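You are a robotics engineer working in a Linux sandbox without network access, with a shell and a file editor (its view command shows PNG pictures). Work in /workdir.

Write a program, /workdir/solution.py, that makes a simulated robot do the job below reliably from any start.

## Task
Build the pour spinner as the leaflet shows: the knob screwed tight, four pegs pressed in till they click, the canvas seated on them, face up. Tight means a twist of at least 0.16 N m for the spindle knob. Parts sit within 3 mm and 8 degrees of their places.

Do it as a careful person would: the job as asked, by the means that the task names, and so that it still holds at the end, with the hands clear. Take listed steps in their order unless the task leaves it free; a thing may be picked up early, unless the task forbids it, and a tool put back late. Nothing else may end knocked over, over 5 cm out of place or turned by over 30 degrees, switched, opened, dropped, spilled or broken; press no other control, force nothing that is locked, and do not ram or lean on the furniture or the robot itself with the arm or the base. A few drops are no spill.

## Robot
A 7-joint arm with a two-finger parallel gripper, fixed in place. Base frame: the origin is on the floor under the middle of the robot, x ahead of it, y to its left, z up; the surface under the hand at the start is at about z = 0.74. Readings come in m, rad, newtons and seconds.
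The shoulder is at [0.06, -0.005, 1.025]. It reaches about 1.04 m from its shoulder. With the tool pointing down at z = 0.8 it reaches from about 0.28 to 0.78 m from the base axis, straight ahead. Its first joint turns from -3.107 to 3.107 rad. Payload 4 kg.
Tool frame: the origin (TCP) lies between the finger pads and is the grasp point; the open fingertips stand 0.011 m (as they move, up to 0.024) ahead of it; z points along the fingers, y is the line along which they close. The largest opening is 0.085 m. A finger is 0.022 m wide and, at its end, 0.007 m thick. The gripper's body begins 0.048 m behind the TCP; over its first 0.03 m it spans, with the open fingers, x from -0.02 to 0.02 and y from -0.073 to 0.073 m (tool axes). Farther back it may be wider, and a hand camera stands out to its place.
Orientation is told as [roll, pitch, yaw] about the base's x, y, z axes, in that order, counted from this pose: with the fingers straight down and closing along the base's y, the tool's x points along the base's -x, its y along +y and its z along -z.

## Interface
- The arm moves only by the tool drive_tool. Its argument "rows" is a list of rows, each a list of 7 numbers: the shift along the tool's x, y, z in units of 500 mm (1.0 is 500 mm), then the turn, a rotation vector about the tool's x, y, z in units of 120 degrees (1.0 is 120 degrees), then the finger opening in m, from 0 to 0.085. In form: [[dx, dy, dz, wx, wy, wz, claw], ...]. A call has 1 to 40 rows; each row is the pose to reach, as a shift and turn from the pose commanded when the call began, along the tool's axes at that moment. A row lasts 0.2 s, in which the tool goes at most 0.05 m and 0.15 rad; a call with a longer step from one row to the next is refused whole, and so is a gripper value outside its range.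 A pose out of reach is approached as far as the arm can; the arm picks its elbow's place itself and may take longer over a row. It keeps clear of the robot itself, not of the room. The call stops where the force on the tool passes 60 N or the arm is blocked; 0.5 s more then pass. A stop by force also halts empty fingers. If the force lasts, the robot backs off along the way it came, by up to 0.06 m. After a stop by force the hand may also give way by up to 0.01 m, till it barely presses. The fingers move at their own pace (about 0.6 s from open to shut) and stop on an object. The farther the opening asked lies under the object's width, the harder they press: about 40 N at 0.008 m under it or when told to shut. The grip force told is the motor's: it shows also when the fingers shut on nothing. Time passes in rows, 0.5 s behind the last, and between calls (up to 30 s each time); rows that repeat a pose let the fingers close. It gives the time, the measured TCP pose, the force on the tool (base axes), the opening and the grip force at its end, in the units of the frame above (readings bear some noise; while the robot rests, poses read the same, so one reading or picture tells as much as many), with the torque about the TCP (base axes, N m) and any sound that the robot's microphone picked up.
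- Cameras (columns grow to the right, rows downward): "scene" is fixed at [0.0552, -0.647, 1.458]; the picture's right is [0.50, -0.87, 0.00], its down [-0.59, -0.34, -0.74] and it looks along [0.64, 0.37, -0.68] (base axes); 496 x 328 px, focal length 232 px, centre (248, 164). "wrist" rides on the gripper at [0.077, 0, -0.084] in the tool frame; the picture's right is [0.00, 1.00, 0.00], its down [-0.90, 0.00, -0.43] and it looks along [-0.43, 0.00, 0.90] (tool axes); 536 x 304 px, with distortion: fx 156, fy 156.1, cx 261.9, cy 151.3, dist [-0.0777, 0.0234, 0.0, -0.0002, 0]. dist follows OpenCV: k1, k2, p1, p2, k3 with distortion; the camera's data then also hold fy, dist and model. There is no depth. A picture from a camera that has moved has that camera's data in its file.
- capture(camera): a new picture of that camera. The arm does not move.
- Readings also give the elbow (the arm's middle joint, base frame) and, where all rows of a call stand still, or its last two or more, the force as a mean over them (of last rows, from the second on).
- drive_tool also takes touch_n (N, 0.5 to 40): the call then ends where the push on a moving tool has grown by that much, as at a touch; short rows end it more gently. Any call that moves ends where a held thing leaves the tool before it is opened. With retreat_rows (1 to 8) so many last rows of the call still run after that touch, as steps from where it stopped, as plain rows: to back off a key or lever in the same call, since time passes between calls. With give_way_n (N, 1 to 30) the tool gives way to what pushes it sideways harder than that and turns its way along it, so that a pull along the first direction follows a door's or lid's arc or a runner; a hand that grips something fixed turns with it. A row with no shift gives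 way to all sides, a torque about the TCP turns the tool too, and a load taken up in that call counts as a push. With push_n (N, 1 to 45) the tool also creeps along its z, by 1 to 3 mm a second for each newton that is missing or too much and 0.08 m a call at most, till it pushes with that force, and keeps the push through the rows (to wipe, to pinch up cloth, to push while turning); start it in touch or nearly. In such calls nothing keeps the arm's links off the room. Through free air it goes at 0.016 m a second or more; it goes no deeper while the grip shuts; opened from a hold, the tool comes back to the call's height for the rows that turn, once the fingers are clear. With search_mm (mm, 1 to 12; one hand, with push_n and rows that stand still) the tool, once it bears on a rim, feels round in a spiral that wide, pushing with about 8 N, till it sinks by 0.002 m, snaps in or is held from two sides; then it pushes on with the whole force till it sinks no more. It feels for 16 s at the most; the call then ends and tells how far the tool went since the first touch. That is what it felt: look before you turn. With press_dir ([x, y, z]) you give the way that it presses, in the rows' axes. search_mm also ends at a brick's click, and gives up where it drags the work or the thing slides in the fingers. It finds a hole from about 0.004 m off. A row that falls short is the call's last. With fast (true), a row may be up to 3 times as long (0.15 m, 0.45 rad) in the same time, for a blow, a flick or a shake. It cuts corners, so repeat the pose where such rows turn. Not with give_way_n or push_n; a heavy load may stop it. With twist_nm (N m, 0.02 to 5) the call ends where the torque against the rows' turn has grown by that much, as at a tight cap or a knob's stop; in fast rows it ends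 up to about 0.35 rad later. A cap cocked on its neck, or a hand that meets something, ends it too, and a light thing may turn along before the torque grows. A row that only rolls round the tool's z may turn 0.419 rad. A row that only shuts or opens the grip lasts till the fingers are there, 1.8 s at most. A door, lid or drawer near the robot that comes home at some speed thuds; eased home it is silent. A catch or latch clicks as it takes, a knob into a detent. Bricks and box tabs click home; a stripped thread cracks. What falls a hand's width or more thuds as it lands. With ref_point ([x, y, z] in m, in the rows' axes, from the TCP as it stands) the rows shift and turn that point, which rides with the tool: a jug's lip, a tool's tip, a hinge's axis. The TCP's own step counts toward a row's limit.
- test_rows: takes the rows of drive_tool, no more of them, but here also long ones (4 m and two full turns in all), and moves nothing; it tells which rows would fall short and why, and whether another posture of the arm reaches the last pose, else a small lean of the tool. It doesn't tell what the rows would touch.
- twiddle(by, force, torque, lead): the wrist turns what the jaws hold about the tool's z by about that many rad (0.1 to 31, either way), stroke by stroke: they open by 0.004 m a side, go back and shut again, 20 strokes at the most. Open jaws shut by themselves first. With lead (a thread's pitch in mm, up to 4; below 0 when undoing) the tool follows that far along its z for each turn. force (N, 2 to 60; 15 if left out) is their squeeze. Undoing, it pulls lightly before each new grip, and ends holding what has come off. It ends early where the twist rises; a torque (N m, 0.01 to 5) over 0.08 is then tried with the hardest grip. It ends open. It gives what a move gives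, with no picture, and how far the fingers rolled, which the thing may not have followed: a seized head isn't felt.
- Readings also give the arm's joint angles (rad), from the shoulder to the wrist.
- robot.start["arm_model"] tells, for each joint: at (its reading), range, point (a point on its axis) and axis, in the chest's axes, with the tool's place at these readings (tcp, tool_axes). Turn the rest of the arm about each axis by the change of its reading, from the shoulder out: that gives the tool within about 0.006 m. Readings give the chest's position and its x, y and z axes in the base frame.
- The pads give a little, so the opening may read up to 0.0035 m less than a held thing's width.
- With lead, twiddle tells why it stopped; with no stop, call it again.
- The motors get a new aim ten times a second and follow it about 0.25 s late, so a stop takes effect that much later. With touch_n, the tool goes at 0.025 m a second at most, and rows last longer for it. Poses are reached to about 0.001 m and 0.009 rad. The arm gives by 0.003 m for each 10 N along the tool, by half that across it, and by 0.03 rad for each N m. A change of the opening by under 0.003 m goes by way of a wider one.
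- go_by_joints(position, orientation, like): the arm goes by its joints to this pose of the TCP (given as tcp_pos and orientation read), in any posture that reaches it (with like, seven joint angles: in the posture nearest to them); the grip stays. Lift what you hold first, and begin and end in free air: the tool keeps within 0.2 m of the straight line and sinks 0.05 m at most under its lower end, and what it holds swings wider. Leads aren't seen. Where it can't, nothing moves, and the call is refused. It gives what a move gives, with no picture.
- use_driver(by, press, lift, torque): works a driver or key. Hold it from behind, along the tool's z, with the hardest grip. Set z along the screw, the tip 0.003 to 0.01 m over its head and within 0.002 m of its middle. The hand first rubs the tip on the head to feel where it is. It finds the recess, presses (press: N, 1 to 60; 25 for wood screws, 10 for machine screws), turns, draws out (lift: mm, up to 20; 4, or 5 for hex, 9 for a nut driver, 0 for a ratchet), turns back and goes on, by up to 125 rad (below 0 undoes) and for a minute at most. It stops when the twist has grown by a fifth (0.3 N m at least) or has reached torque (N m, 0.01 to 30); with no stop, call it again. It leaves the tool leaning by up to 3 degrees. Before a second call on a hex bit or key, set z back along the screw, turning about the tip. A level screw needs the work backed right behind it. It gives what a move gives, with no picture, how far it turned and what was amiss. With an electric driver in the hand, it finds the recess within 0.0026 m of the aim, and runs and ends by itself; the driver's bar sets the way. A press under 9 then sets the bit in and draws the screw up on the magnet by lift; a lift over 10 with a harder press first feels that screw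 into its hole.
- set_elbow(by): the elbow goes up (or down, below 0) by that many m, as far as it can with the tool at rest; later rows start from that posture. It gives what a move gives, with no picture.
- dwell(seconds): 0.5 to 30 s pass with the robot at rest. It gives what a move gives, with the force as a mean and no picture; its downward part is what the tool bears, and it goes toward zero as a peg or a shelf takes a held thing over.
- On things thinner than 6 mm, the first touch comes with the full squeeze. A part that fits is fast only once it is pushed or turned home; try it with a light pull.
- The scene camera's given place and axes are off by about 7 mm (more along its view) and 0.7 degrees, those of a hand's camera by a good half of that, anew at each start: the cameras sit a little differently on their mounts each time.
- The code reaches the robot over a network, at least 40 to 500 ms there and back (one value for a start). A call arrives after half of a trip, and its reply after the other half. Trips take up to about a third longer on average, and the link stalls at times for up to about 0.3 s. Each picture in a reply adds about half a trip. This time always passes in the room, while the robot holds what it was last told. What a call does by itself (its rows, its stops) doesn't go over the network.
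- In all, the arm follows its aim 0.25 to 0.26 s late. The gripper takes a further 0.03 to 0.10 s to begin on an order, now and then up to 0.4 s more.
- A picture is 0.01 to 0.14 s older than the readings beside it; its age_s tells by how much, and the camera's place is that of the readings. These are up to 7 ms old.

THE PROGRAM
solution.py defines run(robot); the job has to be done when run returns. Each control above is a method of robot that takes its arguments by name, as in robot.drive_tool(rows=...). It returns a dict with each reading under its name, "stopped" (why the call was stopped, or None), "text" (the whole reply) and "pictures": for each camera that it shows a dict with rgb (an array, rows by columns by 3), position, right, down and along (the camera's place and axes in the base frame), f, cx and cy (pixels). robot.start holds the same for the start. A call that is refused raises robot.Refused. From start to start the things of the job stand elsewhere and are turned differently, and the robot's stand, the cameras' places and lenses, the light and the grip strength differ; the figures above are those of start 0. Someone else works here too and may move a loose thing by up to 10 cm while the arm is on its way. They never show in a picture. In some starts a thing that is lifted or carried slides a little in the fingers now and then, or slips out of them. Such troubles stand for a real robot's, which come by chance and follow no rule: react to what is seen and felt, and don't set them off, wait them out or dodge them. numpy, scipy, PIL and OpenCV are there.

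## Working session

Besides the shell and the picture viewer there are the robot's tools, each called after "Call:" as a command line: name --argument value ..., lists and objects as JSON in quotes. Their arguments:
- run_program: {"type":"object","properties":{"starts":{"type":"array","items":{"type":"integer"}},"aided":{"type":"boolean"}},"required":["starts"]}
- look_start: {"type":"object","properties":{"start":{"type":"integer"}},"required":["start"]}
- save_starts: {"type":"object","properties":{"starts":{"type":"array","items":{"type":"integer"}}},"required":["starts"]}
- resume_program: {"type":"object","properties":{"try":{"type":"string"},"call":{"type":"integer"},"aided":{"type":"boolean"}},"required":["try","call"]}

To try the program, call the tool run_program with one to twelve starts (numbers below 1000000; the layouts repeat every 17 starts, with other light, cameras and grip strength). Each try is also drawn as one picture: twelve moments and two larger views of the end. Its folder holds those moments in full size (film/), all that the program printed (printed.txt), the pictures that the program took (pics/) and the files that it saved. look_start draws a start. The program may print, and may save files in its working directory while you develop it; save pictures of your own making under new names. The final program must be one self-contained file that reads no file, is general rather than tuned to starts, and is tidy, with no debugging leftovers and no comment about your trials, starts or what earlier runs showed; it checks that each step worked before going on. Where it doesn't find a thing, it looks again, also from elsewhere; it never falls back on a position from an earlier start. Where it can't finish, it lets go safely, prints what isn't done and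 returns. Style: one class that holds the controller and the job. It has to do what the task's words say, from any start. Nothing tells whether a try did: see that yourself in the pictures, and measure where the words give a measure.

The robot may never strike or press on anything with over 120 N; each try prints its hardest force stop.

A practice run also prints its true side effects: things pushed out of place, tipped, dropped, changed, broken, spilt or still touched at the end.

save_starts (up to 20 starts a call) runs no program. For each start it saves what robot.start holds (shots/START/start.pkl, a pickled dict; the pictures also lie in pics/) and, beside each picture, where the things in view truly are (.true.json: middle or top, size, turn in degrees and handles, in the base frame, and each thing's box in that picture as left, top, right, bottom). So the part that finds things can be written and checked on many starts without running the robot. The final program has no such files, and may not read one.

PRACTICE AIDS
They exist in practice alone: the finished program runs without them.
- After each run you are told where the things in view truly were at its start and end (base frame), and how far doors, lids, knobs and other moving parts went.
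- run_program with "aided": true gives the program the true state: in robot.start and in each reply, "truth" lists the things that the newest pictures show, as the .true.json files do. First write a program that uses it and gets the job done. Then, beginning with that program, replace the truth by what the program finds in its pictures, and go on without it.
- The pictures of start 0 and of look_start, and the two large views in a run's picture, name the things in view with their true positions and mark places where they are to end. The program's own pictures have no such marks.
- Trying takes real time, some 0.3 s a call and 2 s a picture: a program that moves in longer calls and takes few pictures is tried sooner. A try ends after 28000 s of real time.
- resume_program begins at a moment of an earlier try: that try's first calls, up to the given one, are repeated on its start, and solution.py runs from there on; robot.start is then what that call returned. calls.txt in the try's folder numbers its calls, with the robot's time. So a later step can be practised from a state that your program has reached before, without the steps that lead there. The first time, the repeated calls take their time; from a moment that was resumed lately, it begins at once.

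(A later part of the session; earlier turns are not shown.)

```bash
cd /workdir; cat src/h_job.py
```

```text
    def find_rotor(self, view):
        """Measures how the arms are turned on the spindle, and moves the seated pegs along."""
        arms = [name for name in ARMS if name in self.done]
        last = self.things["blue arm"].pose
        others = [(self.things[name].body, self.things[name].pose) for name in self.done[4:]]
        if self.held is not None:
            others.append((self.held.thing.body, self.held_pose()))

        def tint(pose):
            return np.mean([face_tint([view], LOOKS[name], pose @ upright((0, 0, 0), index * np.pi / 2), self.grey)
                            for index, name in enumerate(arms)])

        def fitted(yaw):
            return fit([view], SHAPES["rotor" if len(arms) == 2 else "blue arm"], upright(last[:3, 3], yaw),
                       (0.0002, 0.0002, 0.0005, 0.015, 0.015, 0.08), others, (6, 4, 3, 2, 1.5, 1.5))

        result = fitted(bearing_of(last[:3, 0]))
        if result.support < 0.6:
            yaws = bearing_of(last[:3, 0]) + np.radians(range(-90, 90, 2))
            tints = np.array([tint(upright(last[:3, 3], yaw)) for yaw in yaws])
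            likely = np.angle(np.exp(2j * yaws[tints >= 0.9 * tints.max()]).sum()) / 2
            other = fitted(yaws[45] + wrap(likely - yaws[45], np.pi))
            result = max(result, other, key=lambda entry: entry.support)
        found = result.support > 0.35 and tint(result.pose) > 0.2
        for name in self.done[2:] if found else ():
            self.things[name].pose = result.pose @ inverse(last) @ self.things[name].pose
        return found

    def inspect_rotor(self):
        """Looks at the spindle and its arms from above, from several sides if need be."""
        for aside in (0.0, 0.8, -0.8):
            self.fly(self.view_pose(self.things["tray"].pose[:3, 3] + ARM_TOP * UP, 0.12, aside), OPEN)
            view = self.look()
            self.find_spindle(view)
            if self.find_rotor(view):
                return
        raise RuntimeError("the arms are not to be seen on the spindle")

    # ------------------------------------------------------------ handling

    def held_pose(self):
        return self.tool @ self.held.pose

    def over_tray(self, pose):
        return length((pose - self.things["tray"].pose)[:2, 3]) < TRAY_RADIUS

    def check_hold(self):
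        """Notices that the held thing has left the fingers."""
        if self.held is not None and self.width < self.held.width - 0.005:
            name = self.held.name
            self.last_seen[name], self.held = self.held_pose()[:3, 3], None
            raise RuntimeError(f"the {name} slipped out of the fingers")

    def check_in_hand(self, view):
        """Measures how the held thing sits in the fingers, where it may have slid down or tipped."""
        held, before = self.held, self.held_pose()
        pivot = carry(inverse(held.pose), (0, 0, tip_ahead(held.width) - 0.008))
        level = unit(np.cross(self.tool[:3, 1], UP))
        axes = np.array([level, self.tool[:3, 1], np.cross(level, self.tool[:3, 1])]).T
        tipping = 0.1 if held.name.endswith("arm") else 0.04 if held.name in PEGS else 0.01
        tight, loose = (fit([view], held.thing.body, before, (aside, 0.0005, 0.004, 0.005, tipping, 0.005),
                            reaches=(6, 4, 3, 2, 1.5, 1.5), about=pivot, axes=axes) for aside in (0.0002, 0.004))
        result = loose if loose.support > tight.support + 0.1 else tight
        if result.support > 0.3:
            trust = 1.0 if length((result.pose - before)[:3, 3]) > 0.0025 else 0.5
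            after = turned(before, trust * rotvec_of(result.pose @ inverse(before)))
            held.pose = inverse(self.tool) @ shifted(after, trust * (result.pose - before)[:3, 3])

    def best_place(self, in_hand, width, places, rise):
        """Of the (cost, pose) places for a thing held like this, the easiest: its cost and pose."""
        rated = []
        for cost, place in places:
            tool = place @ inverse(in_hand)
            rated.append((cost + strain(self.shoulder, tool) + strain(self.shoulder, shifted(tool, rise * UP)), place))
        for cost, place in sorted(rated, key=lambda entry: entry[0]):
            if cost == np.inf:
                break
            beneath = ("tray",) + STACK[:2] if self.over_tray(place) else ()
            if self.room(place @ inverse(in_hand), width + 0.01, beneath, cap=0.01) > (TIGHT if beneath else 0.004):
                return cost, place
        return np.inf, None

    def place_for(self, places, rise):
        """The easiest of the places for the held thing."""
        place = self.best_place(self.held.pose, self.held.width, places, rise)[1]
        if place is None:
            raise RuntimeError(f"the {self.held.name} cannot reach its place as it is held")
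        return place

    def choose_grip(self, name, places, rise, margin):
        """The easiest grip with a margin of room, if any, and whether it also serves to set the thing in a place."""
        thing, rated = self.things[name], []
        for grip in grips_for(thing):
            grip.poses = (grip.tool, grip.entry, backed(grip.entry, 0.03), backed(grip.entry, 0.06),
                          shifted(grip.tool, 0.035 * UP))
            grip.cost += max(strain(self.shoulder, grip.poses[k]) for k in (0, 3, 4))
            rated += [grip] if grip.cost < np.inf else []
        direct, indirect, tried = (np.inf, None), (np.inf, None), 0
        for grip in sorted(rated, key=lambda grip: grip.cost):
            if grip.cost > min(direct[0], indirect[0] + 6) or tried > 60:
                break
            gap = self.room(grip.tool, grip.width, (name,), cap=0.012)
            for pose in grip.poses:
                gap = min(gap, self.room(pose, grip.opening, (name,), cap=0.012)) if gap > margin else gap
            if gap > margin:
                tried += 1
                cost = grip.cost + 2 * above(gap, 0.008, 0.001)
                onward = self.best_place(inverse(grip.tool) @ grip.carried @ thing.pose, grip.width, places, rise)[0]
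                onward += np.inf if name == "knob" and tilt_of(-grip.tool) > 0.02 or grip.askew else 0
                direct = min(direct, (cost + onward, grip), key=lambda entry: entry[0])
                indirect = min(indirect, (cost, grip), key=lambda entry: entry[0])
        return direct[1] or indirect[1], direct[1] is not None

    def pick(self, name, places, rise):
        """Takes a thing up so that it can go to one of the places, setting it down between if need be."""
        misses, margin = 0, 0.003
        for attempt in range(14):
            if name not in self.things:
                self.search(name)
            thing = self.things[name]
            planned, is_lying = thing.pose, thing.look is LOOKS["lying peg"]
            goals = self.resting_places(name, thing) if is_lying else places()
            grip, direct = self.choose_grip(name, goals, rise, margin if self.over_tray(planned) else TIGHT)
            if grip is None or misses == 2:
                misses, margin = 0, margin if self.make_room(name) and attempt < 5 else TIGHT
                self.search(name)
                continue
            if name == "canvas":
                self.fly(self.view_pose(carry(planned, (-0.02, 0.02, 0.016)), 0.11), OPEN)
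            else:
                self.fly(backed(grip.entry, 0.06), grip.opening)
            if not self.confirm(name, self.look()):
                self.search(name)
            elif not self.grasp(name, grip, thing.pose @ inverse(planned)):
                misses += 1
            elif direct and not is_lying:
                return
            else:
                self.put_down()
        raise RuntimeError(f"the {name} could not be taken up")

    def make_room(self, name):
        """Turns the arms away from a thing under them, or draws a lying peg into the open; False if neither helps."""
        thing = self.things[name]
        if "blue arm" in self.done and name != "canvas" and self.over_tray(thing.pose):
            self.inspect_rotor()
            spot = carry(inverse(self.things["blue arm"].pose), middle_of(thing))
            by = wrap(bearing_of(spot) - np.pi / 4, np.pi / 2)
            if abs(by) > 0.2:
                self.turn_rotor(by)
                return True
        drag = self.choose_drag(name) if thing.look is LOOKS["lying peg"] else None
        if drag is not None:
            self.drag(*drag)
        return drag is not None

    def turn_rotor(self, by):
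        """Turns the arms on the spindle, with one of them loose between the fingers."""
        rotor = self.things["blue arm"].pose
        angles = np.arange(0, 4, 1 if "orange arm" in self.done else 2) * np.pi / 2
        forks = [rotor @ frame(0.042 * heading(angle) + (0.003 + tip_ahead(0.027)) * UP, hand(angle + way))
                 for angle in angles for way in (0, np.pi)]
        arc = min(([turned(fork, share * by * UP, rotor[:3, 3]) for share in np.linspace(0, 1, 12)] for fork in forks),
                  key=lambda poses: strain(self.shoulder, poses[0]) + strain(self.shoulder, poses[-1]))
        self.fly(shifted(arc[0], 0.06 * UP), 0.027)
        self.settle(shifted(arc[0], 0.02 * UP))
        if not self.touch(arc[0], 4):
            self.drive(arc[1:], touch_n=6)
        self.rise(0.06)
        self.inspect_rotor()

    def choose_drag(self, name):
        """How to bear on a lying peg, and the shift after which the open fingers best fit round it."""
        peg, yielding = self.things[name], [name] + [part for part in self.done if part in PEGS or "arm" in part]
        around = frame(middle_of(peg) + (tip_ahead(0.034) - 0.002) * UP, hand(bearing_of(peg.pose[:3, 2])))
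        drags, options = list(drags_for(peg)), []
        ways = {bearing: 0.035 * heading(bearing) for drag in drags for bearing in drag.bearings}
        costs = {bearing: 8 * way @ peg.pose[:3, 3] - 400 * self.room(shifted(around, way), 0.034, yielding)
                 for bearing, way in ways.items()}
        for drag in drags:
            poses = [backed(drag.tool, by) for by in (0, 0.02, 0.04)]
            drag.cost += max(strain(self.shoulder, pose) for pose in poses)
            if drag.cost < np.inf and all(self.room(pose, drag.width, (name,), cap=0.003) > 0.001 for pose in poses):
                options += [(drag.cost + costs[bearing], drag, ways[bearing]) for bearing in drag.bearings]
        for _, drag, way in sorted(options, key=lambda option: option[0]):
            if all(self.room(shifted(drag.tool, k / 4 * way), drag.width, yielding, cap=0.003) > 0.001
                   for k in range(1, 5)):
                return drag, way
        return None

    def drag(self, drag, way):
        """Bears on a lying peg with the fingertips and draws it into the open."""
        self.fly(backed(drag.tool, 0.04), drag.width)
        self.settle(backed(drag.tool, 0.012))
        self.move(shifted(drag.tool, 0.003 * UP))
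        if self.touch(shifted(drag.tool, -0.005 * UP), 2):
            self.move(shifted(self.aim, way), 0.004, push_n=4, press_dir=(self.aim[:3, :3].T @ -UP).tolist())
        self.rise(0.004)
        self.move(backed(self.aim, 0.04), 0.02)

    def grasp(self, name, grip, correction):
        """Closes the fingers on a thing and lifts it; False if it was not between them."""
        thing, entry, tool = self.things[name], correction @ grip.entry, correction @ grip.tool
        if name == "canvas":
            self.fly(backed(entry, 0.05), grip.opening)
        self.settle(backed(entry, 0.025))
        if not self.touch(entry, 4) or length((self.tool - entry)[:3, 3]) < 0.002:
            self.settle(tool, tolerance=0.001, pace=0.01)
            self.set_claw(0)
            if -0.005 < self.width - grip.width < max(0.003, 0.15 * grip.width):
                in_hand = inverse(self.tool) @ correction @ grip.carried @ inverse(correction) @ thing.pose
                in_hand = in_hand if name == "canvas" else squared(thing, in_hand)
                self.held = Record(name=name, thing=self.things.pop(name), pose=in_hand, width=self.width)
                self.handled.add(name)
                self.lift_clear()
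                return True
            self.set_claw(grip.opening)
            self.move(entry, 0.01)
        self.move(backed(self.aim, 0.05), 0.02)
        return False

    def lift_clear(self):
        """Lifts the held thing straight up, and off the spindle if it is on it."""
        pose = self.held_pose()
        on_spindle = length((pose - self.things["tray"].pose)[:2, 3]) < 0.01
        self.rise(TABLE + SPINDLE_TIP + 0.015 - pose[2, 3] if on_spindle and self.held.name in STACK else 0.04)
        self.check_hold()

    def let_go(self, pose):
        """Opens the fingers on a thing that now rests at the pose, and draws back."""
        held, self.held = self.held, None
        held.thing.pose, held.thing.floor = pose, pose[2, 3]
        self.things[held.name] = held.thing
        self.set_claw(held.width + (0.012 if held.name in STACK else 0.02))
        self.move(self.within_reach(backed(self.aim, 0.05)), 0.02)

    def resting_places(self, name, thing):
        """The (cost, pose) places on the freest spots of the table for a thing, upright if it can be.

        A lying peg may also be laid down again, turned so that a slanting grip can then stand it up.
        """
        tray = self.things["tray"].pose[:3, 3]
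        grid = level_grid((tray[0] - 0.27, tray[0] - 0.04, tray[1] - 0.1, tray[1] + 0.45), TABLE, 0.03).reshape(-1, 3)
        gaps = np.min([distance_to(other.body, carry(inverse(other.pose), grid + 0.008 * UP))
                       for other in self.things.values() if other is not thing], axis=0)
        costs = 8 * above(gaps - (0.09 if name in ARMS else 0.03), 0.07, 0.0) + np.linalg.norm(grid - tray, axis=1)
        spots = [(costs[k], grid[k], yaw) for k in np.argsort(costs)[:8] for yaw in np.arange(12) * np.pi / 6]
        places = [(cost, upright(spot, yaw)) for cost, spot, yaw in spots]
        if thing.look is LOOKS["lying peg"]:
            for cost, spot, yaw in spots:
                slanting = frame(spot + 0.025 * UP, hand(yaw, -0.6, yaw))
                cost += min(strain(self.shoulder, slanting), 4) + 4 * (self.room(slanting, 0.032, (name,)) < 0.005)
                places.append((cost + 3, lying(spot, yaw)))
        return places

    def put_down(self):
        """Sets the held thing on a free spot of the table."""
        held = self.held
        place = self.place_for(self.resting_places(held.name, held.thing), 0.04)
        self.fly(shifted(place, 0.02 * UP) @ inverse(held.pose))
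        self.check_in_hand(self.look())
        tool = place @ inverse(held.pose)
        self.move(shifted(tool, 0.01 * UP))
        self.touch(shifted(tool, -0.008 * UP), 2)
        self.check_hold()
        if held.name in PEGS:
            held.thing.look = LOOKS["peg" if tilt_of(place) < 0.5 else "lying peg"]
        self.let_go(shifted(place, (self.held_pose() - place)[:3, 3] * (1, 1, 0)))
        held.thing.floor = TABLE

    # ------------------------------------------------------------ the job

    def seats(self, name):
        """The (cost, pose) places that a part may take on the spindle."""
        tray = self.things["tray"].pose
        spot = tray[:3, 3] + SEATS[name] * UP
        if name == "orange arm":
            yaw = bearing_of(self.things["blue arm"].pose[:3, 0])
            return [(0, upright(spot, yaw + way * np.pi / 2)) for way in (-1, 1)]
        yaws = np.arange(24) * np.pi / 12
        return [(3 * abs(np.cos(yaw)) * (name == "blue arm"), upright(spot, yaw)) for yaw in yaws]

    def thread_on(self, name):
        """Lowers the held part over the spindle, to its seat or the knob to its thread; returns the seat."""
        held, rise = self.held, SPINDLE_TIP - SEATS[name]
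        seat = self.place_for(self.seats(name), rise + 0.015)
        allowed = rise - 0.0015 if name == "knob" else 0.003
        for _ in range(4):
            self.fly(shifted(seat, (rise + 0.015) * UP) @ inverse(held.pose))
            view = self.look()
            self.check_in_hand(view)
            self.find_spindle(view)
            if name == "orange arm":
                self.find_rotor(view)
            seat = min((place for _, place in self.seats(name)),
                       key=lambda place: length(rotvec_of(inverse(place) @ seat)))
            tool = seat @ inverse(held.pose)
            self.settle(shifted(tool, (rise + 0.005) * UP), held.pose[:3, 3])
            self.touch(shifted(tool, -0.005 * UP), 5)
            self.check_hold()
            for tries_left in (3, 2, 1, 0):
                if (self.held_pose() - seat)[2, 3] < allowed:
                    return seat
                if tries_left and self.feel_in(6) and name == "knob":
                    return seat
            if self.held_pose()[2, 3] < TABLE + SPINDLE_TIP - 0.015:
                held.pose = inverse(self.tool) @ frame([*seat[:2, 3], self.held_pose()[2, 3]], self.held_pose()[:3, :3])
            self.lift_clear()
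        raise RuntimeError(f"the {name} did not go onto the spindle")

    def height_on_spindle(self, name, view):
        """How far a part on the spindle stands above its seat; None if it is not to be seen there."""
        thing = self.things[name]
        start = frame(self.things["tray"].pose[:3, 3] + SEATS[name] * UP, thing.pose[:3, :3])
        spins = 0.08 * name.endswith("arm")
        fits = [fit([view], thing.body, shifted(start, z * UP), (0.0003, 0.0003, 0.003, spins / 4, spins, spins),
                    [(SHAPES["tray"], self.things["tray"].pose)], axes=start[:3, :3]) for z in (0, 0.007, 0.014)]
        best = max(fits, key=lambda result: result.support - 5 * (result.pose - start)[2, 3])
        if best.support < 0.3 or face_tint([view], thing.look, best.pose, self.grey) < 0.25:
            return None
        height = (best.pose - start)[2, 3]
        thing.pose = best.pose if height > SEEN_HIGH else upright(start[:3, 3], bearing_of(best.pose[:3, 0]))
        thing.floor = thing.pose[2, 3]
        return height

    def stack(self, name):
        """Takes one part and seats it on the spindle."""
        self.pick(name, partial(self.seats, name), SPINDLE_TIP - SEATS[name] + 0.015)
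        seat = self.thread_on(name)
        if name == "knob":
            self.tighten(seat)
        else:
            self.let_go(seat)
        for aside in (0.0, 1.2):
            self.fly(self.view_pose(seat[:3, 3], 0.085, aside), OPEN)
            view = self.look()
            self.find_spindle(view)
            height = self.height_on_spindle(name, view)
            if height is not None and (height < SEEN_HIGH or name == "knob"):
                return
        raise RuntimeError(f"the {name} is not down on the spindle")

    def twist_knob(self, by):
        """One run of turns along the thread; returns how far the fingers rolled and why they stopped."""
        reply = self.note(self.robot.twiddle(by=by, force=15, torque=KNOB_TORQUE * (1 if by > 0 else 2),
                                             lead=float(np.sign(by)) * THREAD_MM))
        self.aim, self.claw = self.tool.copy(), self.width
        return abs(reply["fingers rolled"]), reply["stopped"] or ""

    def tighten(self, seat):
        """Screws the knob down until the twist rises to its torque; undoes it if that comes too soon."""
        total, why = 0.0, ""
        while total < 3 * LEAST_SCREWING and "torque asked for" not in why:
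            rolled, why = self.twist_knob(25)
            total += max(rolled, 5)
        if "torque asked for" in why and total < LEAST_SCREWING:
            self.twist_knob(-min(total + 6, 31))
            self.set_claw(0)
            self.lift_clear()
            raise RuntimeError("the knob jammed on its thread")
        self.let_go(seat)
        if "torque asked for" not in why:
            raise RuntimeError("the knob did not come tight")

    def holes(self):
        """The (cost, pose) places for a peg in the arms' empty holes."""
        rotor, places = self.things["blue arm"].pose, []
        seated = [self.things[name].pose[:3, 3] for name in self.done if name in PEGS]
        for angle in np.arange(4) * np.pi / 2:
            hole = carry(rotor, PEG_RADIUS * heading(angle) + (0.014 - PIN) * UP)
            if all(length(hole - peg) > 0.03 for peg in seated):
                places += [(0, upright(hole, yaw)) for yaw in np.arange(18) * np.pi / 9]
        return places

    def press_peg(self, name):
        """Takes one peg and presses it into an empty hole until it clicks."""
        self.pick(name, self.holes, PIN + 0.015)
        held = self.held
        seat = self.place_for(self.holes(), PIN + 0.015)
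        for force, aside in ((15, 0), (18, 0), (20, 0.002), (20, -0.002)):
            self.fly(shifted(seat, (PIN + 0.012) * UP) @ inverse(held.pose))
            view = self.look()
            self.check_in_hand(view)
            spindle = self.find_spindle(view)
            if not self.find_rotor(view):
                self.inspect_rotor()
            hole = min((place[:3, 3] for _, place in self.holes()), key=lambda spot: length(spot - seat[:3, 3]))
            seat = frame(hole, seat[:3, :3])
            tool = shifted(seat, aside * unit(np.cross(UP, hole - spindle))) @ inverse(held.pose)
            if length((tool - self.tool)[:2, 3]) > 0.01:
                self.fly(shifted(tool, (PIN + 0.012) * UP))
            self.settle(shifted(tool, (PIN + 0.003) * UP), held.pose[:3, 3], 0.0004)
            clicks = self.clicks
            if self.touch(shifted(tool, -0.002 * UP), 2):
                self.feel_in(force)
            if self.clicks > clicks:
                self.let_go(seat)
                return
            self.rise(0.02)
            self.check_hold()
        raise RuntimeError(f"the {name} did not go into its hole")

    def canvas_seats(self):
        """The (cost, pose) places of the canvas: its diagonals lie along the arms."""
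        centre = self.things["tray"].pose[:3, 3] + CANVAS_SEAT * UP
        yaw = bearing_of(self.things["blue arm"].pose[:3, 0]) + np.pi / 4
        return [(0, upright(centre, yaw + k * np.pi / 2)) for k in range(4)]

    def lay_canvas(self, name):
        """Takes the canvas by a corner, lowers its frame over the pegs and sees that it is down."""
        if self.held is None and not self.canvas_on_pegs():
            self.inspect_rotor()
            self.pick(name, self.canvas_seats, 0.03)
        if self.held is not None:
            self.lower_canvas()
        correction, was_down = np.zeros(3), False
        for nudges in range(6):
            off, down = self.measure_canvas()
            if down and length(off) < (0.0015 if nudges < 3 else 0.0022):
                return
            correction, was_down = correction - 0.7 * off * was_down, down
            self.nudge_canvas(off, correction)
        raise RuntimeError("the canvas is not down in the middle of the pegs")

    def canvas_on_pegs(self):
        return "canvas" in self.things and self.things["canvas"].pose[2, 3] > TABLE + ARM_TOP

    def lower_canvas(self):
        """Feels for the place where the frame passes the pegs' nubs, and lets go there."""
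        in_hand = self.held.pose
        seat = self.place_for(self.canvas_seats(), 0.03)
        self.fly(shifted(seat, 0.03 * UP) @ inverse(in_hand))
        around = [0.0035 * heading(angle) for angle in np.arange(6) * np.pi / 3]
        for offset in [np.zeros(3)] + around + [np.zeros(3)]:
            tool = shifted(seat, offset) @ inverse(in_hand)
            self.move(shifted(self.aim, (tool[2, 3] + 0.014 - self.aim[2, 3]) * UP), 0.01)
            self.settle(shifted(tool, 0.014 * UP), in_hand[:3, 3], 0.0008)
            self.touch(tool, 2.5)
            self.check_hold()
            if (self.held_pose() - seat)[2, 3] < 0.002:
                break
        self.let_go(seat)

    def measure_canvas(self):
        """How far the canvas lies off the spindle's axis, and whether it is level on the pegs' flanges."""
        canvas = self.things["canvas"]
        centre = self.things["tray"].pose[:3, 3] + CANVAS_SEAT * UP
        self.fly(self.view_pose(centre + 0.016 * UP, 0.1), OPEN)
        view = self.look()
        centre = self.find_spindle(view) + CANVAS_SEAT * UP
        yaw = bearing_of(canvas.pose[:3, 0])
        starts = [upright(centre, yaw), upright(centre + 0.008 * UP, yaw), canvas.pose]
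        starts += [upright(centre + 0.005 * UP + 0.008 * heading(yaw + k * np.pi / 2), yaw) for k in range(4)]
        best = max((fit([view], canvas.body, start, (0.005, 0.005, 0.005, 0.05, 0.05, 0.05),
                        reaches=(12, 8, 5, 3, 2, 1.5, 1.5)) for start in starts), key=lambda result: result.support)
        if best.support < 0.45:
            self.last_seen["canvas"] = self.things.pop("canvas").pose[:3, 3]
            raise RuntimeError("the canvas is not to be seen on the pegs")
        canvas.pose, off = best.pose, best.pose[:3, 3] - centre
        return off * (1, 1, 0), off[2] < 0.003 and tilt_of(best.pose) < 0.03

    def nudge_canvas(self, off, correction):
        """Pushes the canvas toward the middle, with the shut fingers on the edges that stand out."""
        self.unwind()
        centre = self.things["tray"].pose[:3, 3] + CANVAS_SEAT * UP
        yaw = bearing_of(self.things["canvas"].pose[:3, 0])
        for side in (heading(yaw + k * np.pi / 2) for k in range(4)):
            if side @ off < 0.4 * length(off):
                continue
            tips = centre + (0.075 + 0.011 + side @ correction) * side + 0.002 * UP
            options = [hand(bearing_of(way * side), lean, bearing_of(tips - self.shoulder))
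                       for way in (1, -1) for lean in (0, 0.15, 0.3)]
            tool = min((backed(frame(tips, axes), tip_ahead(0)) for axes in options),
                       key=lambda tool: min(strain(self.shoulder, tool), 50) + tilt_of(-tool))
            clear = shifted(tool, (side @ off + 0.012) * side)
            self.fly(shifted(clear, 0.04 * UP), 0.0)
            if not self.touch(clear, 3):
                self.settle(clear)
                self.touch(tool, 2)
            self.move(clear, 0.01)
            self.rise(0.04)

    def assemble(self):
        """Fits the parts in the leaflet's order, trying each several times."""
        stages = [((name,), self.stack) for name in STACK] + [(PEGS, self.press_peg), (("canvas",), self.lay_canvas)]
        for names, step in stages:
            failures = {name: 0 for name in names if name not in self.done}
            while failures:
                name = min(failures, key=lambda name: (failures[name] // 2, name not in self.handled,
                                                       name not in self.things))
                try:
                    if self.held is None:
                        self.unwind()
                    elif name != "canvas":
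                        kept = self.held.name
                        self.put_down()
                        self.search(kept)
                    step(name)
                except RuntimeError as trouble:
                    failures[name] += 1
                    if failures[name] == 5:
                        raise
                    print(f"{trouble}; trying again")
                else:
                    self.done.append(name)
                    del failures[name]

    def leave(self):
        """Sets down whatever is still held, and takes the hand clear."""
        try:
            if self.held is not None:
                self.put_down()
        except RuntimeError:
            if self.held is not None:
                self.touch(shifted(self.aim, (TABLE - 0.01 - self.held_pose()[2, 3]) * UP), 3)
                self.let_go(self.held_pose())
        self.rise(0.08)

    def build(self):
        try:
            self.survey()
            self.assemble()
        except (RuntimeError, self.robot.Refused) as trouble:
            print(f"Stopped: {trouble}")
        self.leave()
        missing = [name for name in STACK + PEGS + ("canvas",) if name not in self.done]
        print(f"Not fitted: {', '.join(missing)}" if missing else "The pour spinner is built.")


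def run(robot):
    SpinnerBuilder(robot).build()
```

```bash
cd /workdir; cat src/a_geom.py src/b_shapes.py src/c_views.py
```

```text
"""Builds the pour spinner: bearing, hub, both arms, collar, knob, four pegs and the canvas."""
from functools import partial
from itertools import product
from types import SimpleNamespace as Record

import cv2
import numpy as np
from scipy.optimize import least_squares
from scipy.spatial.transform import Rotation

UP = np.array([0.0, 0.0, 1.0])
TABLE = 0.7405
OPEN = 0.085


# ---------------------------------------------------------------- geometry

def unit(v):
    return v / np.maximum(np.linalg.norm(v, axis=-1, keepdims=True), 1e-12)


def length(v):
    return float(np.linalg.norm(v))


def pairs(items):
    return zip(items, items[1:])


def wrap(angle, period=2 * np.pi):
    return (angle + period / 2) % period - period / 2


def heading(angle):
    return np.array([np.cos(angle), np.sin(angle), 0.0])


def bearing_of(v):
    return float(np.arctan2(v[1], v[0]))


def turn(rotvec):
    return cv2.Rodrigues(np.asarray(rotvec, float))[0]


def rotvec_of(matrix):
    return Rotation.from_matrix(matrix[:3, :3]).as_rotvec()


def frame(position=(0, 0, 0), axes=np.eye(3)):
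    pose = np.eye(4)
    pose[:3, :3], pose[:3, 3] = axes, position
    return pose


def upright(position, yaw=0.0):
    return frame(position, turn(yaw * UP))


def inverse(pose):
    return frame(-pose[:3, :3].T @ pose[:3, 3], pose[:3, :3].T)


def carry(pose, points):
    return np.asarray(points) @ pose[:3, :3].T + pose[:3, 3]


def shifted(pose, by):
    return frame(pose[:3, 3] + by, pose[:3, :3])


def turned(pose, rotvec, about=None):
    """The pose turned about a point (its own origin unless given)."""
    about = pose[:3, 3] if about is None else about
    spin = turn(rotvec)
    return frame(about + spin @ (pose[:3, 3] - about), spin @ pose[:3, :3])


def swing(a, b):
    """The shortest rotation vector that takes direction a to direction b."""
    axis = np.cross(a, b)
    return unit(axis) * np.arctan2(length(axis), a @ b)


def tilt_of(pose):
    return float(np.arccos(np.clip(pose[2, 2], -1, 1)))


def hand(twist, lean=0.0, toward=0.0):
    """Tool axes: fingers down, camera on the side `twist`, then the tips leant `toward` a bearing."""
    down = np.array([heading(twist), heading(twist - np.pi / 2), -UP]).T
    return turn(lean * heading(toward - np.pi / 2)) @ down


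def tip_ahead(width):
    """How far the fingertips stand ahead of the TCP at this opening."""
    return np.sqrt(0.0571 ** 2 - (width / 2 - 0.0049) ** 2) - 0.0325


# ---------------------------------------------------------------- shapes
# A shape is a set of turned walls (z0, z1, r0, r1, bore) and blocks (low corner, high corner)
# with the edges that a camera sees on it. Its origin is the middle of its underside.

def shape(walls=(), blocks=(), rings=(), lines=(), pitch=0.002):
    points, tangents = [], []
    for radius, z, *middle in rings:
        angles = np.linspace(0, 2 * np.pi, max(16, int(2 * np.pi * radius / pitch)), endpoint=False)
        spokes = np.c_[np.cos(angles), np.sin(angles), 0 * angles]
        points.append(radius * spokes + [*(middle or (0, 0)), z])
        tangents.append(np.cross(UP, spokes))
    for a, b in np.array(lines, float):
        count = max(2, int(length(b - a) / pitch))
        points.append(a + np.outer((np.arange(count) + 0.5) / count, b - a))
        tangents.append(np.tile(unit(b - a), (count, 1)))
    size = max([np.abs(np.vstack(points)).max()] + [wall[1] for wall in walls])
    return Record(walls=walls, blocks=np.array(blocks, float), pitch=pitch, size=size,
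                  points=np.vstack(points), tangents=np.vstack(tangents))


def corners(low, high):
    return np.array([[x, y, z] for x in (low[0], high[0]) for y in (low[1], high[1])
                     for z in (low[2], high[2])])


def ring_of(radius, z):
    return np.array([radius * heading(a) + z * UP for a in np.arange(12) * np.pi / 6])


def block_lines(low, high):
    ends = corners(low, high)
    return [(ends[i], ends[i | bit]) for i in range(8) for bit in (1, 2, 4) if not i & bit]


def slab(x, y, z, rings=(), pitch=0.004):
    block = (-x / 2, -y / 2, 0), (x / 2, y / 2, z)
    return shape(blocks=[block], lines=block_lines(*block), rings=rings, pitch=pitch)


def puck(radius, height, marks=()):
    return shape(walls=[(0, height, radius, radius, 0)], pitch=0.0015,
                 rings=[(radius, 0), (radius, height)] + [(mark, height) for mark in marks])


def spinner_arm(notch_up):
    half, side, height, notch = 0.088, 0.011, 0.014, 0.0114
    rings = [(0.00415, height, way * PEG_RADIUS, 0) for way in (-1, 1)]
    if not notch_up:
        return slab(2 * half, 2 * side, height, rings + [(0.0053, height)], 0.003)
    ends = [((-half, -side, 0), (-notch, side, height)), ((notch, -side, 0), (half, side, height))]
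    middle = (-half, -side, 0), (half, side, height / 2)
    return shape(blocks=ends + [middle], lines=block_lines(*ends[0]) + block_lines(*ends[1]),
                 rings=rings + [(0.0053, height / 2)], pitch=0.003)


def crossed_arms():
    half, side, height = 0.088, 0.011, 0.014
    bars = [((-half, -side, 0), (half, side, height)), ((-side, -half, 0), (side, half, height))]
    return shape(blocks=bars, lines=block_lines(*bars[0]) + block_lines(*bars[1]), pitch=0.002,
                 rings=[(0.00415, height, *(PEG_RADIUS * heading(k * np.pi / 2))[:2]) for k in range(4)])


def peg_rack():
    bar, foot = ((-0.1, -0.016, 0), (0.1, 0.016, 0.016)), ((-0.1, -0.022, 0), (0.1, 0.022, 0.005))
    return shape(blocks=[bar, foot], lines=block_lines(*bar), pitch=0.004,
                 rings=[(0.004, 0.016, x, 0) for x in (-0.075, -0.025, 0.025, 0.075)])


PEG_RADIUS, FLANGE = 0.0725, 0.045
TRAY_RADIUS, TRAY_FLOOR, TRAY_RIM = 0.13, 0.011, 0.032
LEAFLET_LEAN = 0.56
SHAPES = {
    "bearing": puck(0.0172, 0.011, (0.014, 0.0093, 0.005)),
    "hub": puck(0.0258, 0.014, (0.005,)),
    "blue arm": spinner_arm(True),
    "orange arm": spinner_arm(False),
    "rotor": crossed_arms(),
    "collar": puck(0.0125, 0.010, (0.005,)),
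    "knob": shape(walls=[(0, 0.005, 0.009, 0.009, 0), (0.005, 0.0135, 0.016, 0.016, 0),
                         (0.0135, 0.0175, 0.012, 0.012, 0)],
                  rings=[(0.016, 0.005), (0.016, 0.0135), (0.012, 0.0175)], pitch=0.0015),
    "peg": shape(walls=[(0, 0.009, 0.0038, 0.0038, 0), (0.009, 0.036, 0.008, 0.008, 0),
                        (0.036, 0.045, 0.008, 0.012, 0), (0.045, 0.055, 0.0048, 0.0036, 0)],
                 rings=[(0.0038, 0), (0.008, 0.009), (0.012, 0.045), (0.0048, 0.045), (0.0032, 0.055)],
                 pitch=0.0015),
    "canvas": slab(0.15, 0.15, 0.016),
    "rack": peg_rack(),
    "rest": slab(0.17, 0.06, 0.04),
    "leaflet": slab(0.313, 0.42, 0.004, pitch=0.008),
    "bottle": shape(walls=[(0, 0.12, 0.025, 0.025, 0), (0.12, 0.16, 0.02, 0.008, 0)],
                    rings=[(0.025, 0)], pitch=0.005),
    "tray": shape(walls=[(0, TRAY_RIM, TRAY_RADIUS, TRAY_RADIUS, 0.1265),
                         (0, 0.002, TRAY_RADIUS, TRAY_RADIUS, 0),
                         (0, 0.018, 0.0215, 0.0215, 0), (0.018, 0.029, 0.0215, 0.011, 0),
                         (0.029, 0.09, 0.005, 0.0045, 0)],
                  rings=[(TRAY_RADIUS, TRAY_RIM), (0.1265, TRAY_RIM), (0.0215, 0.018)], pitch=0.004),
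}


def distance_to(body, points):
    """Signed distance from points (in the shape's frame) to the shape."""
    nearest = np.full(points.shape[:-1], np.inf)
    radius, z = np.hypot(points[..., 0], points[..., 1]), points[..., 2]
    for z0, z1, r0, r1, bore in body.walls:
        across = radius - np.interp(z, (z0, z1), (r0, r1))
        across = np.maximum(across, bore - radius) if bore else across
        along = np.maximum(z0 - z, z - z1)
        outside = np.hypot(np.maximum(across, 0), np.maximum(along, 0))
        nearest = np.minimum(nearest, outside + np.minimum(np.maximum(across, along), 0))
    for low, high in body.blocks:
        over = np.maximum(low - points, points - high)
        outside = np.linalg.norm(np.maximum(over, 0), axis=-1)
        nearest = np.minimum(nearest, outside + np.minimum(over.max(-1), 0))
    return nearest


def middle_of(thing):
    return carry(thing.pose, thing.body.points[:, 2].max() / 2 * UP)


def outline(body, pose, eye, others=()):
    """Edge points and their directions (base frame) that are in sight from `eye`."""
    local_eye = carry(inverse(pose), eye)
    points, tangents = [body.points], [body.tangents]
    away, side = np.hypot(*local_eye[:2]), bearing_of(local_eye)
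    for z0, z1, r0, r1, _ in body.walls:
        grazing = (r0 + (local_eye[2] - z0) * (r1 - r0) / (z1 - z0)) / max(away, 1e-6)
        if abs(grazing) < 0.95:
            count = max(1, int((z1 - z0) / body.pitch))
            for way in (-1, 1):
                spoke = heading(side + way * np.arccos(grazing))
                a, b = r0 * spoke + z0 * UP, r1 * spoke + z1 * UP
                points.append(a + np.outer((np.arange(count) + 0.5) / count, b - a))
                tangents.append(np.tile(unit(b - a), (count, 1)))
    points, tangents = carry(pose, np.vstack(points)), np.vstack(tangents) @ pose[:3, :3].T
    sight = points[:, None] + unit(eye - points)[:, None] * np.geomspace(0.001, 0.09, 18)[:, None]
    seen = distance_to(body, carry(inverse(pose), sight)).min(1) > -0.0002
    for other, place in others:
        seen &= distance_to(other, carry(inverse(place), sight)).min(1) > -0.0002
    return points[seen], tangents[seen]


def hand_pieces(width):
    """Convex pieces of the fingers (tool frame), each given by its corners."""
    tip, gap, pieces = tip_ahead(width), width / 2, []
    for way in (-1, 1):
        pad = corners((-0.011, gap, tip - 0.038), (0.011, gap + 0.0075, tip))
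        neck = corners((-0.008, gap + 0.004, tip - 0.038), (0.008, gap + 0.014, tip - 0.02))
        heel = corners((-0.0135, gap + 0.004, tip - 0.064), (0.0135, gap + 0.029, tip - 0.046))
        link = corners((-0.02, gap + 0.001, tip - 0.052), (0.02, gap + 0.014, tip - 0.041))
        root = corners((-0.02, 0.006, -0.085), (0.02, 0.02, -0.075))
        knuckle = corners((-0.0135, 0.045, -0.095), (0.0135, 0.071, -0.078))
        pieces += [piece * (1, way, 1) for piece in
                   (pad, np.r_[neck, heel], np.r_[link, root], np.r_[heel, knuckle])]
    return pieces


# ---------------------------------------------------------------- pictures

def make_view(picture, tool, width):
    """A picture from the hand's camera, with the tool's pose and opening at the time."""
    u, _, vt = np.linalg.svd(np.array([picture[k] for k in ("right", "down", "along")]).T)
    rgb = picture["rgb"].astype(np.float32)
    view = Record(rgb=rgb, tool=tool, width=width, known=[], told=frame(picture["position"], u @ vt),
                  focal=np.array([picture["f"], picture.get("fy", picture["f"])]),
                  centre=np.array([picture["cx"], picture["cy"]]),
                  dist=np.array(picture.get("dist", np.zeros(5)), float))
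    return mounted(view, np.eye(4))


def mounted(view, mount):
    """Puts the camera where the mount's correction says, and masks the fingers."""
    view.camera = view.told @ mount
    view.eye = view.camera[:3, 3]
    rows, columns = view.rgb.shape[:2]
    view.clear = np.zeros((rows, columns), np.float32)
    view.clear[3:int(0.87 * rows) - 1, 3:-3] = 1
    view.clear *= beside_pieces(view, [carry(view.tool, piece) for piece in hand_pieces(view.width)], 1)
    return view


def beside_pieces(view, pieces, margin):
    """A mask of the picture that is 0 on these convex pieces and on a margin of pixels round them."""
    mask = np.ones(view.clear.shape, np.uint8)
    for piece in pieces:
        pixels = np.clip(project(view, piece), -2000, 2000)
        cv2.fillConvexPoly(mask, cv2.convexHull(np.round(pixels).astype(np.int32)), 0)
    return cv2.erode(mask, np.ones((2 * margin + 1,) * 2, np.uint8))


def blanked(view, height):
    """The picture without those of its known things that rise above a height."""
    pieces = []
    for body, pose in view.known:
        local = [np.r_[ring_of(r0, z0), ring_of(r1, z1)] for z0, z1, r0, r1, _ in body.walls]
        pieces += [carry(pose, piece) for piece in local + [corners(*block) for block in body.blocks]]
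    clear = view.clear * beside_pieces(view, [piece for piece in pieces if piece[:, 2].max() > height], 2)
    return Record(**{**vars(view), "clear": clear})


def project(view, points, camera=None):
    camera = view.camera if camera is None else camera
    local = (points - camera[:3, 3]) @ camera[:3, :3]
    flat = np.clip(local[..., :2] / np.maximum(local[..., 2:], 1e-3), -6, 6)
    x, y = flat[..., 0], flat[..., 1]
    k1, k2, p1, p2, k3 = view.dist
    r2 = x * x + y * y
    gain = 1 + r2 * (k1 + r2 * (k2 + r2 * k3))
    bent = np.stack([x * gain + 2 * p1 * x * y + p2 * (r2 + 2 * x * x),
                     y * gain + 2 * p2 * x * y + p1 * (r2 + 2 * y * y)], -1)
    return bent * view.focal + view.centre


def sample(image, pixels, method=cv2.INTER_LINEAR, border=cv2.BORDER_CONSTANT):
    grid = np.clip(pixels, -9, 9999).astype(np.float32)
    if grid.ndim == 2:
        return cv2.remap(image, grid[None], None, method, borderMode=border)[0]
    return cv2.remap(image, grid, None, method, borderMode=border)


def sight_lines(view, body, pose, others=()):
    """The shape's visible edge points with their pixels and edge normals in a picture."""
    points, tangents = outline(body, pose, view.eye, others)
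    pixels = project(view, points)
    run = project(view, points + 0.0002 * tangents) - pixels
    keep = sample(view.clear, pixels) > 0.99 if len(points) else np.zeros(0, bool)
    share = np.minimum(np.linalg.norm(run, axis=1) / 0.0002 * body.pitch, 2.0)
    normals = unit(run)[:, ::-1] * (1, -1)
    return points[keep], pixels[keep], normals[keep], share[keep]


def edge_profiles(view, pixels, normals, reach):
    """Contrast along each normal, less the contrast across it, at quarter-pixel steps."""
    steps = np.arange(-reach - 0.5, reach + 0.51, 0.25)
    line = pixels[:, None] + steps[:, None] * normals[:, None]
    along = 0.75 * normals[:, None, ::-1] * (1, -1)
    left, right = (sample(view.rgb, line + way * along, cv2.INTER_CUBIC, cv2.BORDER_REPLICATE)
                   for way in (-1, 1))
    middle = (left + right) / 2
    step = np.linalg.norm(middle[:, 4:] - middle[:, :-4], axis=2)
    slant = np.linalg.norm(left - right, axis=2)[:, 2:-2] / 1.5
    level = np.linalg.norm(middle, axis=2).mean(1, keepdims=True) + 40
    return steps[2:-2], step / level, slant / level


def find_edges(view, pixels, normals, reach):
    """Offset of the best edge near each pixel, and how much it is to be trusted (0 to 1)."""
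    steps, step, slant = edge_profiles(view, pixels, normals, reach)
    inner = step[:, 1:-1]
    peak = (inner >= step[:, :-2]) & (inner > step[:, 2:])
    clean = np.maximum(inner - slant[:, 1:-1], 0) * peak
    best = np.argmax(np.sqrt(clean) * np.exp(-(steps[1:-1] / reach) ** 2), axis=1)
    rows = np.arange(len(pixels))
    a, b, c = step[rows, best], step[rows, best + 1], step[rows, best + 2]
    offset = steps[best + 1] + 0.125 * np.clip((a - c) / np.minimum(a - 2 * b + c, -1e-9), -1, 1)
    strength = clean[rows, best] ** 2
    return offset, strength / (strength + 0.025 ** 2)


def fit(views, body, pose, slack, others=(), reaches=(4, 3, 2, 1.5, 1.5), about=None, axes=np.eye(3)):
    """Moves a shape onto the edges in the pictures.

    `slack` is how far it may be off: three shifts and three turns along `axes`, 0 where fixed.
    Returns its pose, the share of its outline that lies on edges, and how much outline was seen.
    """
    slack, total = np.asarray(slack, float), np.zeros(6)
    pivot = np.zeros(3) if about is None else about
    support = seen = 0.0
    for reach in reaches:
        middle, rows = carry(pose, pivot), []
        for view in views:
            points, pixels, normals, share = sight_lines(view, body, pose, others)
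            if len(points) < 6:
                continue
            offset, trust = find_edges(view, pixels, normals, reach)
            pull = np.stack([((project(view, points + 1e-4 * axis) - pixels) * normals).sum(1) / 1e-4
                             for axis in axes.T], 1)
            rows.append(np.c_[pull, np.cross((points - middle) @ axes, pull), offset, trust, share])
        if not rows:
            return Record(pose=pose, support=0.0, seen=0.0)
        rows = np.vstack(rows)
        slope, (offset, trust, share) = rows[:, :6] * slack, rows[:, 6:].T
        move = np.zeros(6)
        for scale in (reach, reach / 2, reach / 3):
            weight = share * trust / (1 + ((offset - slope @ move) / scale) ** 2) ** 2 / 2
            move = np.linalg.solve(slope.T @ (slope * weight[:, None]) + np.eye(6),
                                   slope.T @ (weight * offset) - total)
        total += move
        pose = shifted(turned(pose, axes @ (move * slack)[3:], middle), axes @ (move * slack)[:3])
        seen = share.sum()
        support = (share * trust * np.exp(-((offset - slope @ move) / 0.9) ** 2)).sum() / seen
    return Record(pose=pose, support=support, seen=seen)


def level_grid(area, height, cell):
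    xs, ys = np.arange(area[0], area[1], cell), np.arange(area[2], area[3], cell)
    return np.stack([*np.meshgrid(xs, ys, indexing="ij"), np.full((len(xs), len(ys)), height)], -1)


def lay_flat(view, grid):
    """A picture laid on a level grid, and its sharpness there in pixels a cell (0 where hidden)."""
    rows, columns = grid.shape[:2]
    cell = grid[1, 0, 0] - grid[0, 0, 0]
    i, j = np.mgrid[:rows // 4 + 2, :columns // 4 + 2]
    sparse = grid[0, 0] + np.stack([i, j, 0 * i], -1) * 4 * cell
    sharp = view.focal[0] * cell * (view.eye[2] - grid[0, 0, 2]) / ((sparse - view.eye) ** 2).sum(2)
    dense = cv2.warpAffine(np.dstack([project(view, sparse), sharp]).astype(np.float32),
                           np.diag([4.0, 4.0, 1.0])[:2], (columns, rows))
    pixels = dense[..., :2]
    flat = np.maximum(sample(view.rgb, pixels, cv2.INTER_CUBIC, cv2.BORDER_REPLICATE), 0)
    return flat, np.maximum(dense[..., 2], 0) * (sample(view.clear, pixels) > 0.99)


def overhead(views, area, height, cell=0.002):
    """The pictures laid flat on a level: mean edge direction, median colour and cover."""
    grid = level_grid(area, height, cell)
    edges, layers, weights = 0, [], []
    for view in views:
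        flat, sharp = lay_flat(view, grid)
        weight = np.minimum(1.5 * cv2.erode(sharp, np.ones((3, 3), np.uint8)), 1) ** 2
        light = cv2.GaussianBlur(np.log(flat + 20), (0, 0), 0.6)
        gx, gy = (cv2.Scharr(light, -1, *way) / 32 for way in ((0, 1), (1, 0)))
        doubled = [cv2.transform(part, np.ones((1, 3))) for part in (gx * gx - gy * gy, 2 * gx * gy)]
        edges = edges + np.array(doubled) * weight / (cv2.magnitude(*doubled) + 0.05 ** 2)
        layers.append(flat)
        weights.append(weight)
    layers, weights = np.array(layers), np.array(weights)
    cover, order = weights.sum(0), np.argsort(layers[..., 1], axis=0)
    middle = np.argmax(np.cumsum(np.take_along_axis(weights, order, 0), 0) >= cover / 2, axis=0)
    colour = np.take_along_axis(layers, np.take_along_axis(order, middle[None], 0)[..., None], 0)[0]
    return Record(grid=grid, cell=cell, colour=colour, cover=cover, edges=edges / (cover + 0.05))


def match(level, body, height, yaw=0.0):
    """How well the shape's edges at that height fit a level's edges, for every place on it."""
    on_level = (abs(body.points[:, 2] - height) < 0.0021) & (abs(body.tangents[:, 2]) < 0.1)
    points = body.points[on_level] @ turn(yaw * UP).T / level.cell
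    doubled = 2 * (np.arctan2(body.tangents[on_level, 1], body.tangents[on_level, 0]) + yaw)
    half = int(np.abs(points[:, :2]).max()) + 2
    kernel = np.zeros((2 * half + 1, 2 * half + 1, 2), np.float32)
    i, j = np.round(points[:, :2] + half).astype(int).T
    np.add.at(kernel, (i, j), -np.c_[np.cos(doubled), np.sin(doubled)] / len(points))
    return sum(cv2.filter2D(level.edges[k], -1, kernel[..., k], borderType=cv2.BORDER_CONSTANT)
               for k in (0, 1))


def peaks(score, count, apart, floor):
    score, found = score.copy(), []
    while len(found) < count and score.max() > floor:
        i, j = np.unravel_index(score.argmax(), score.shape)
        found.append((i, j))
        score[max(0, i - apart):i + apart + 1, max(0, j - apart):j + apart + 1] = -np.inf
    return found
```

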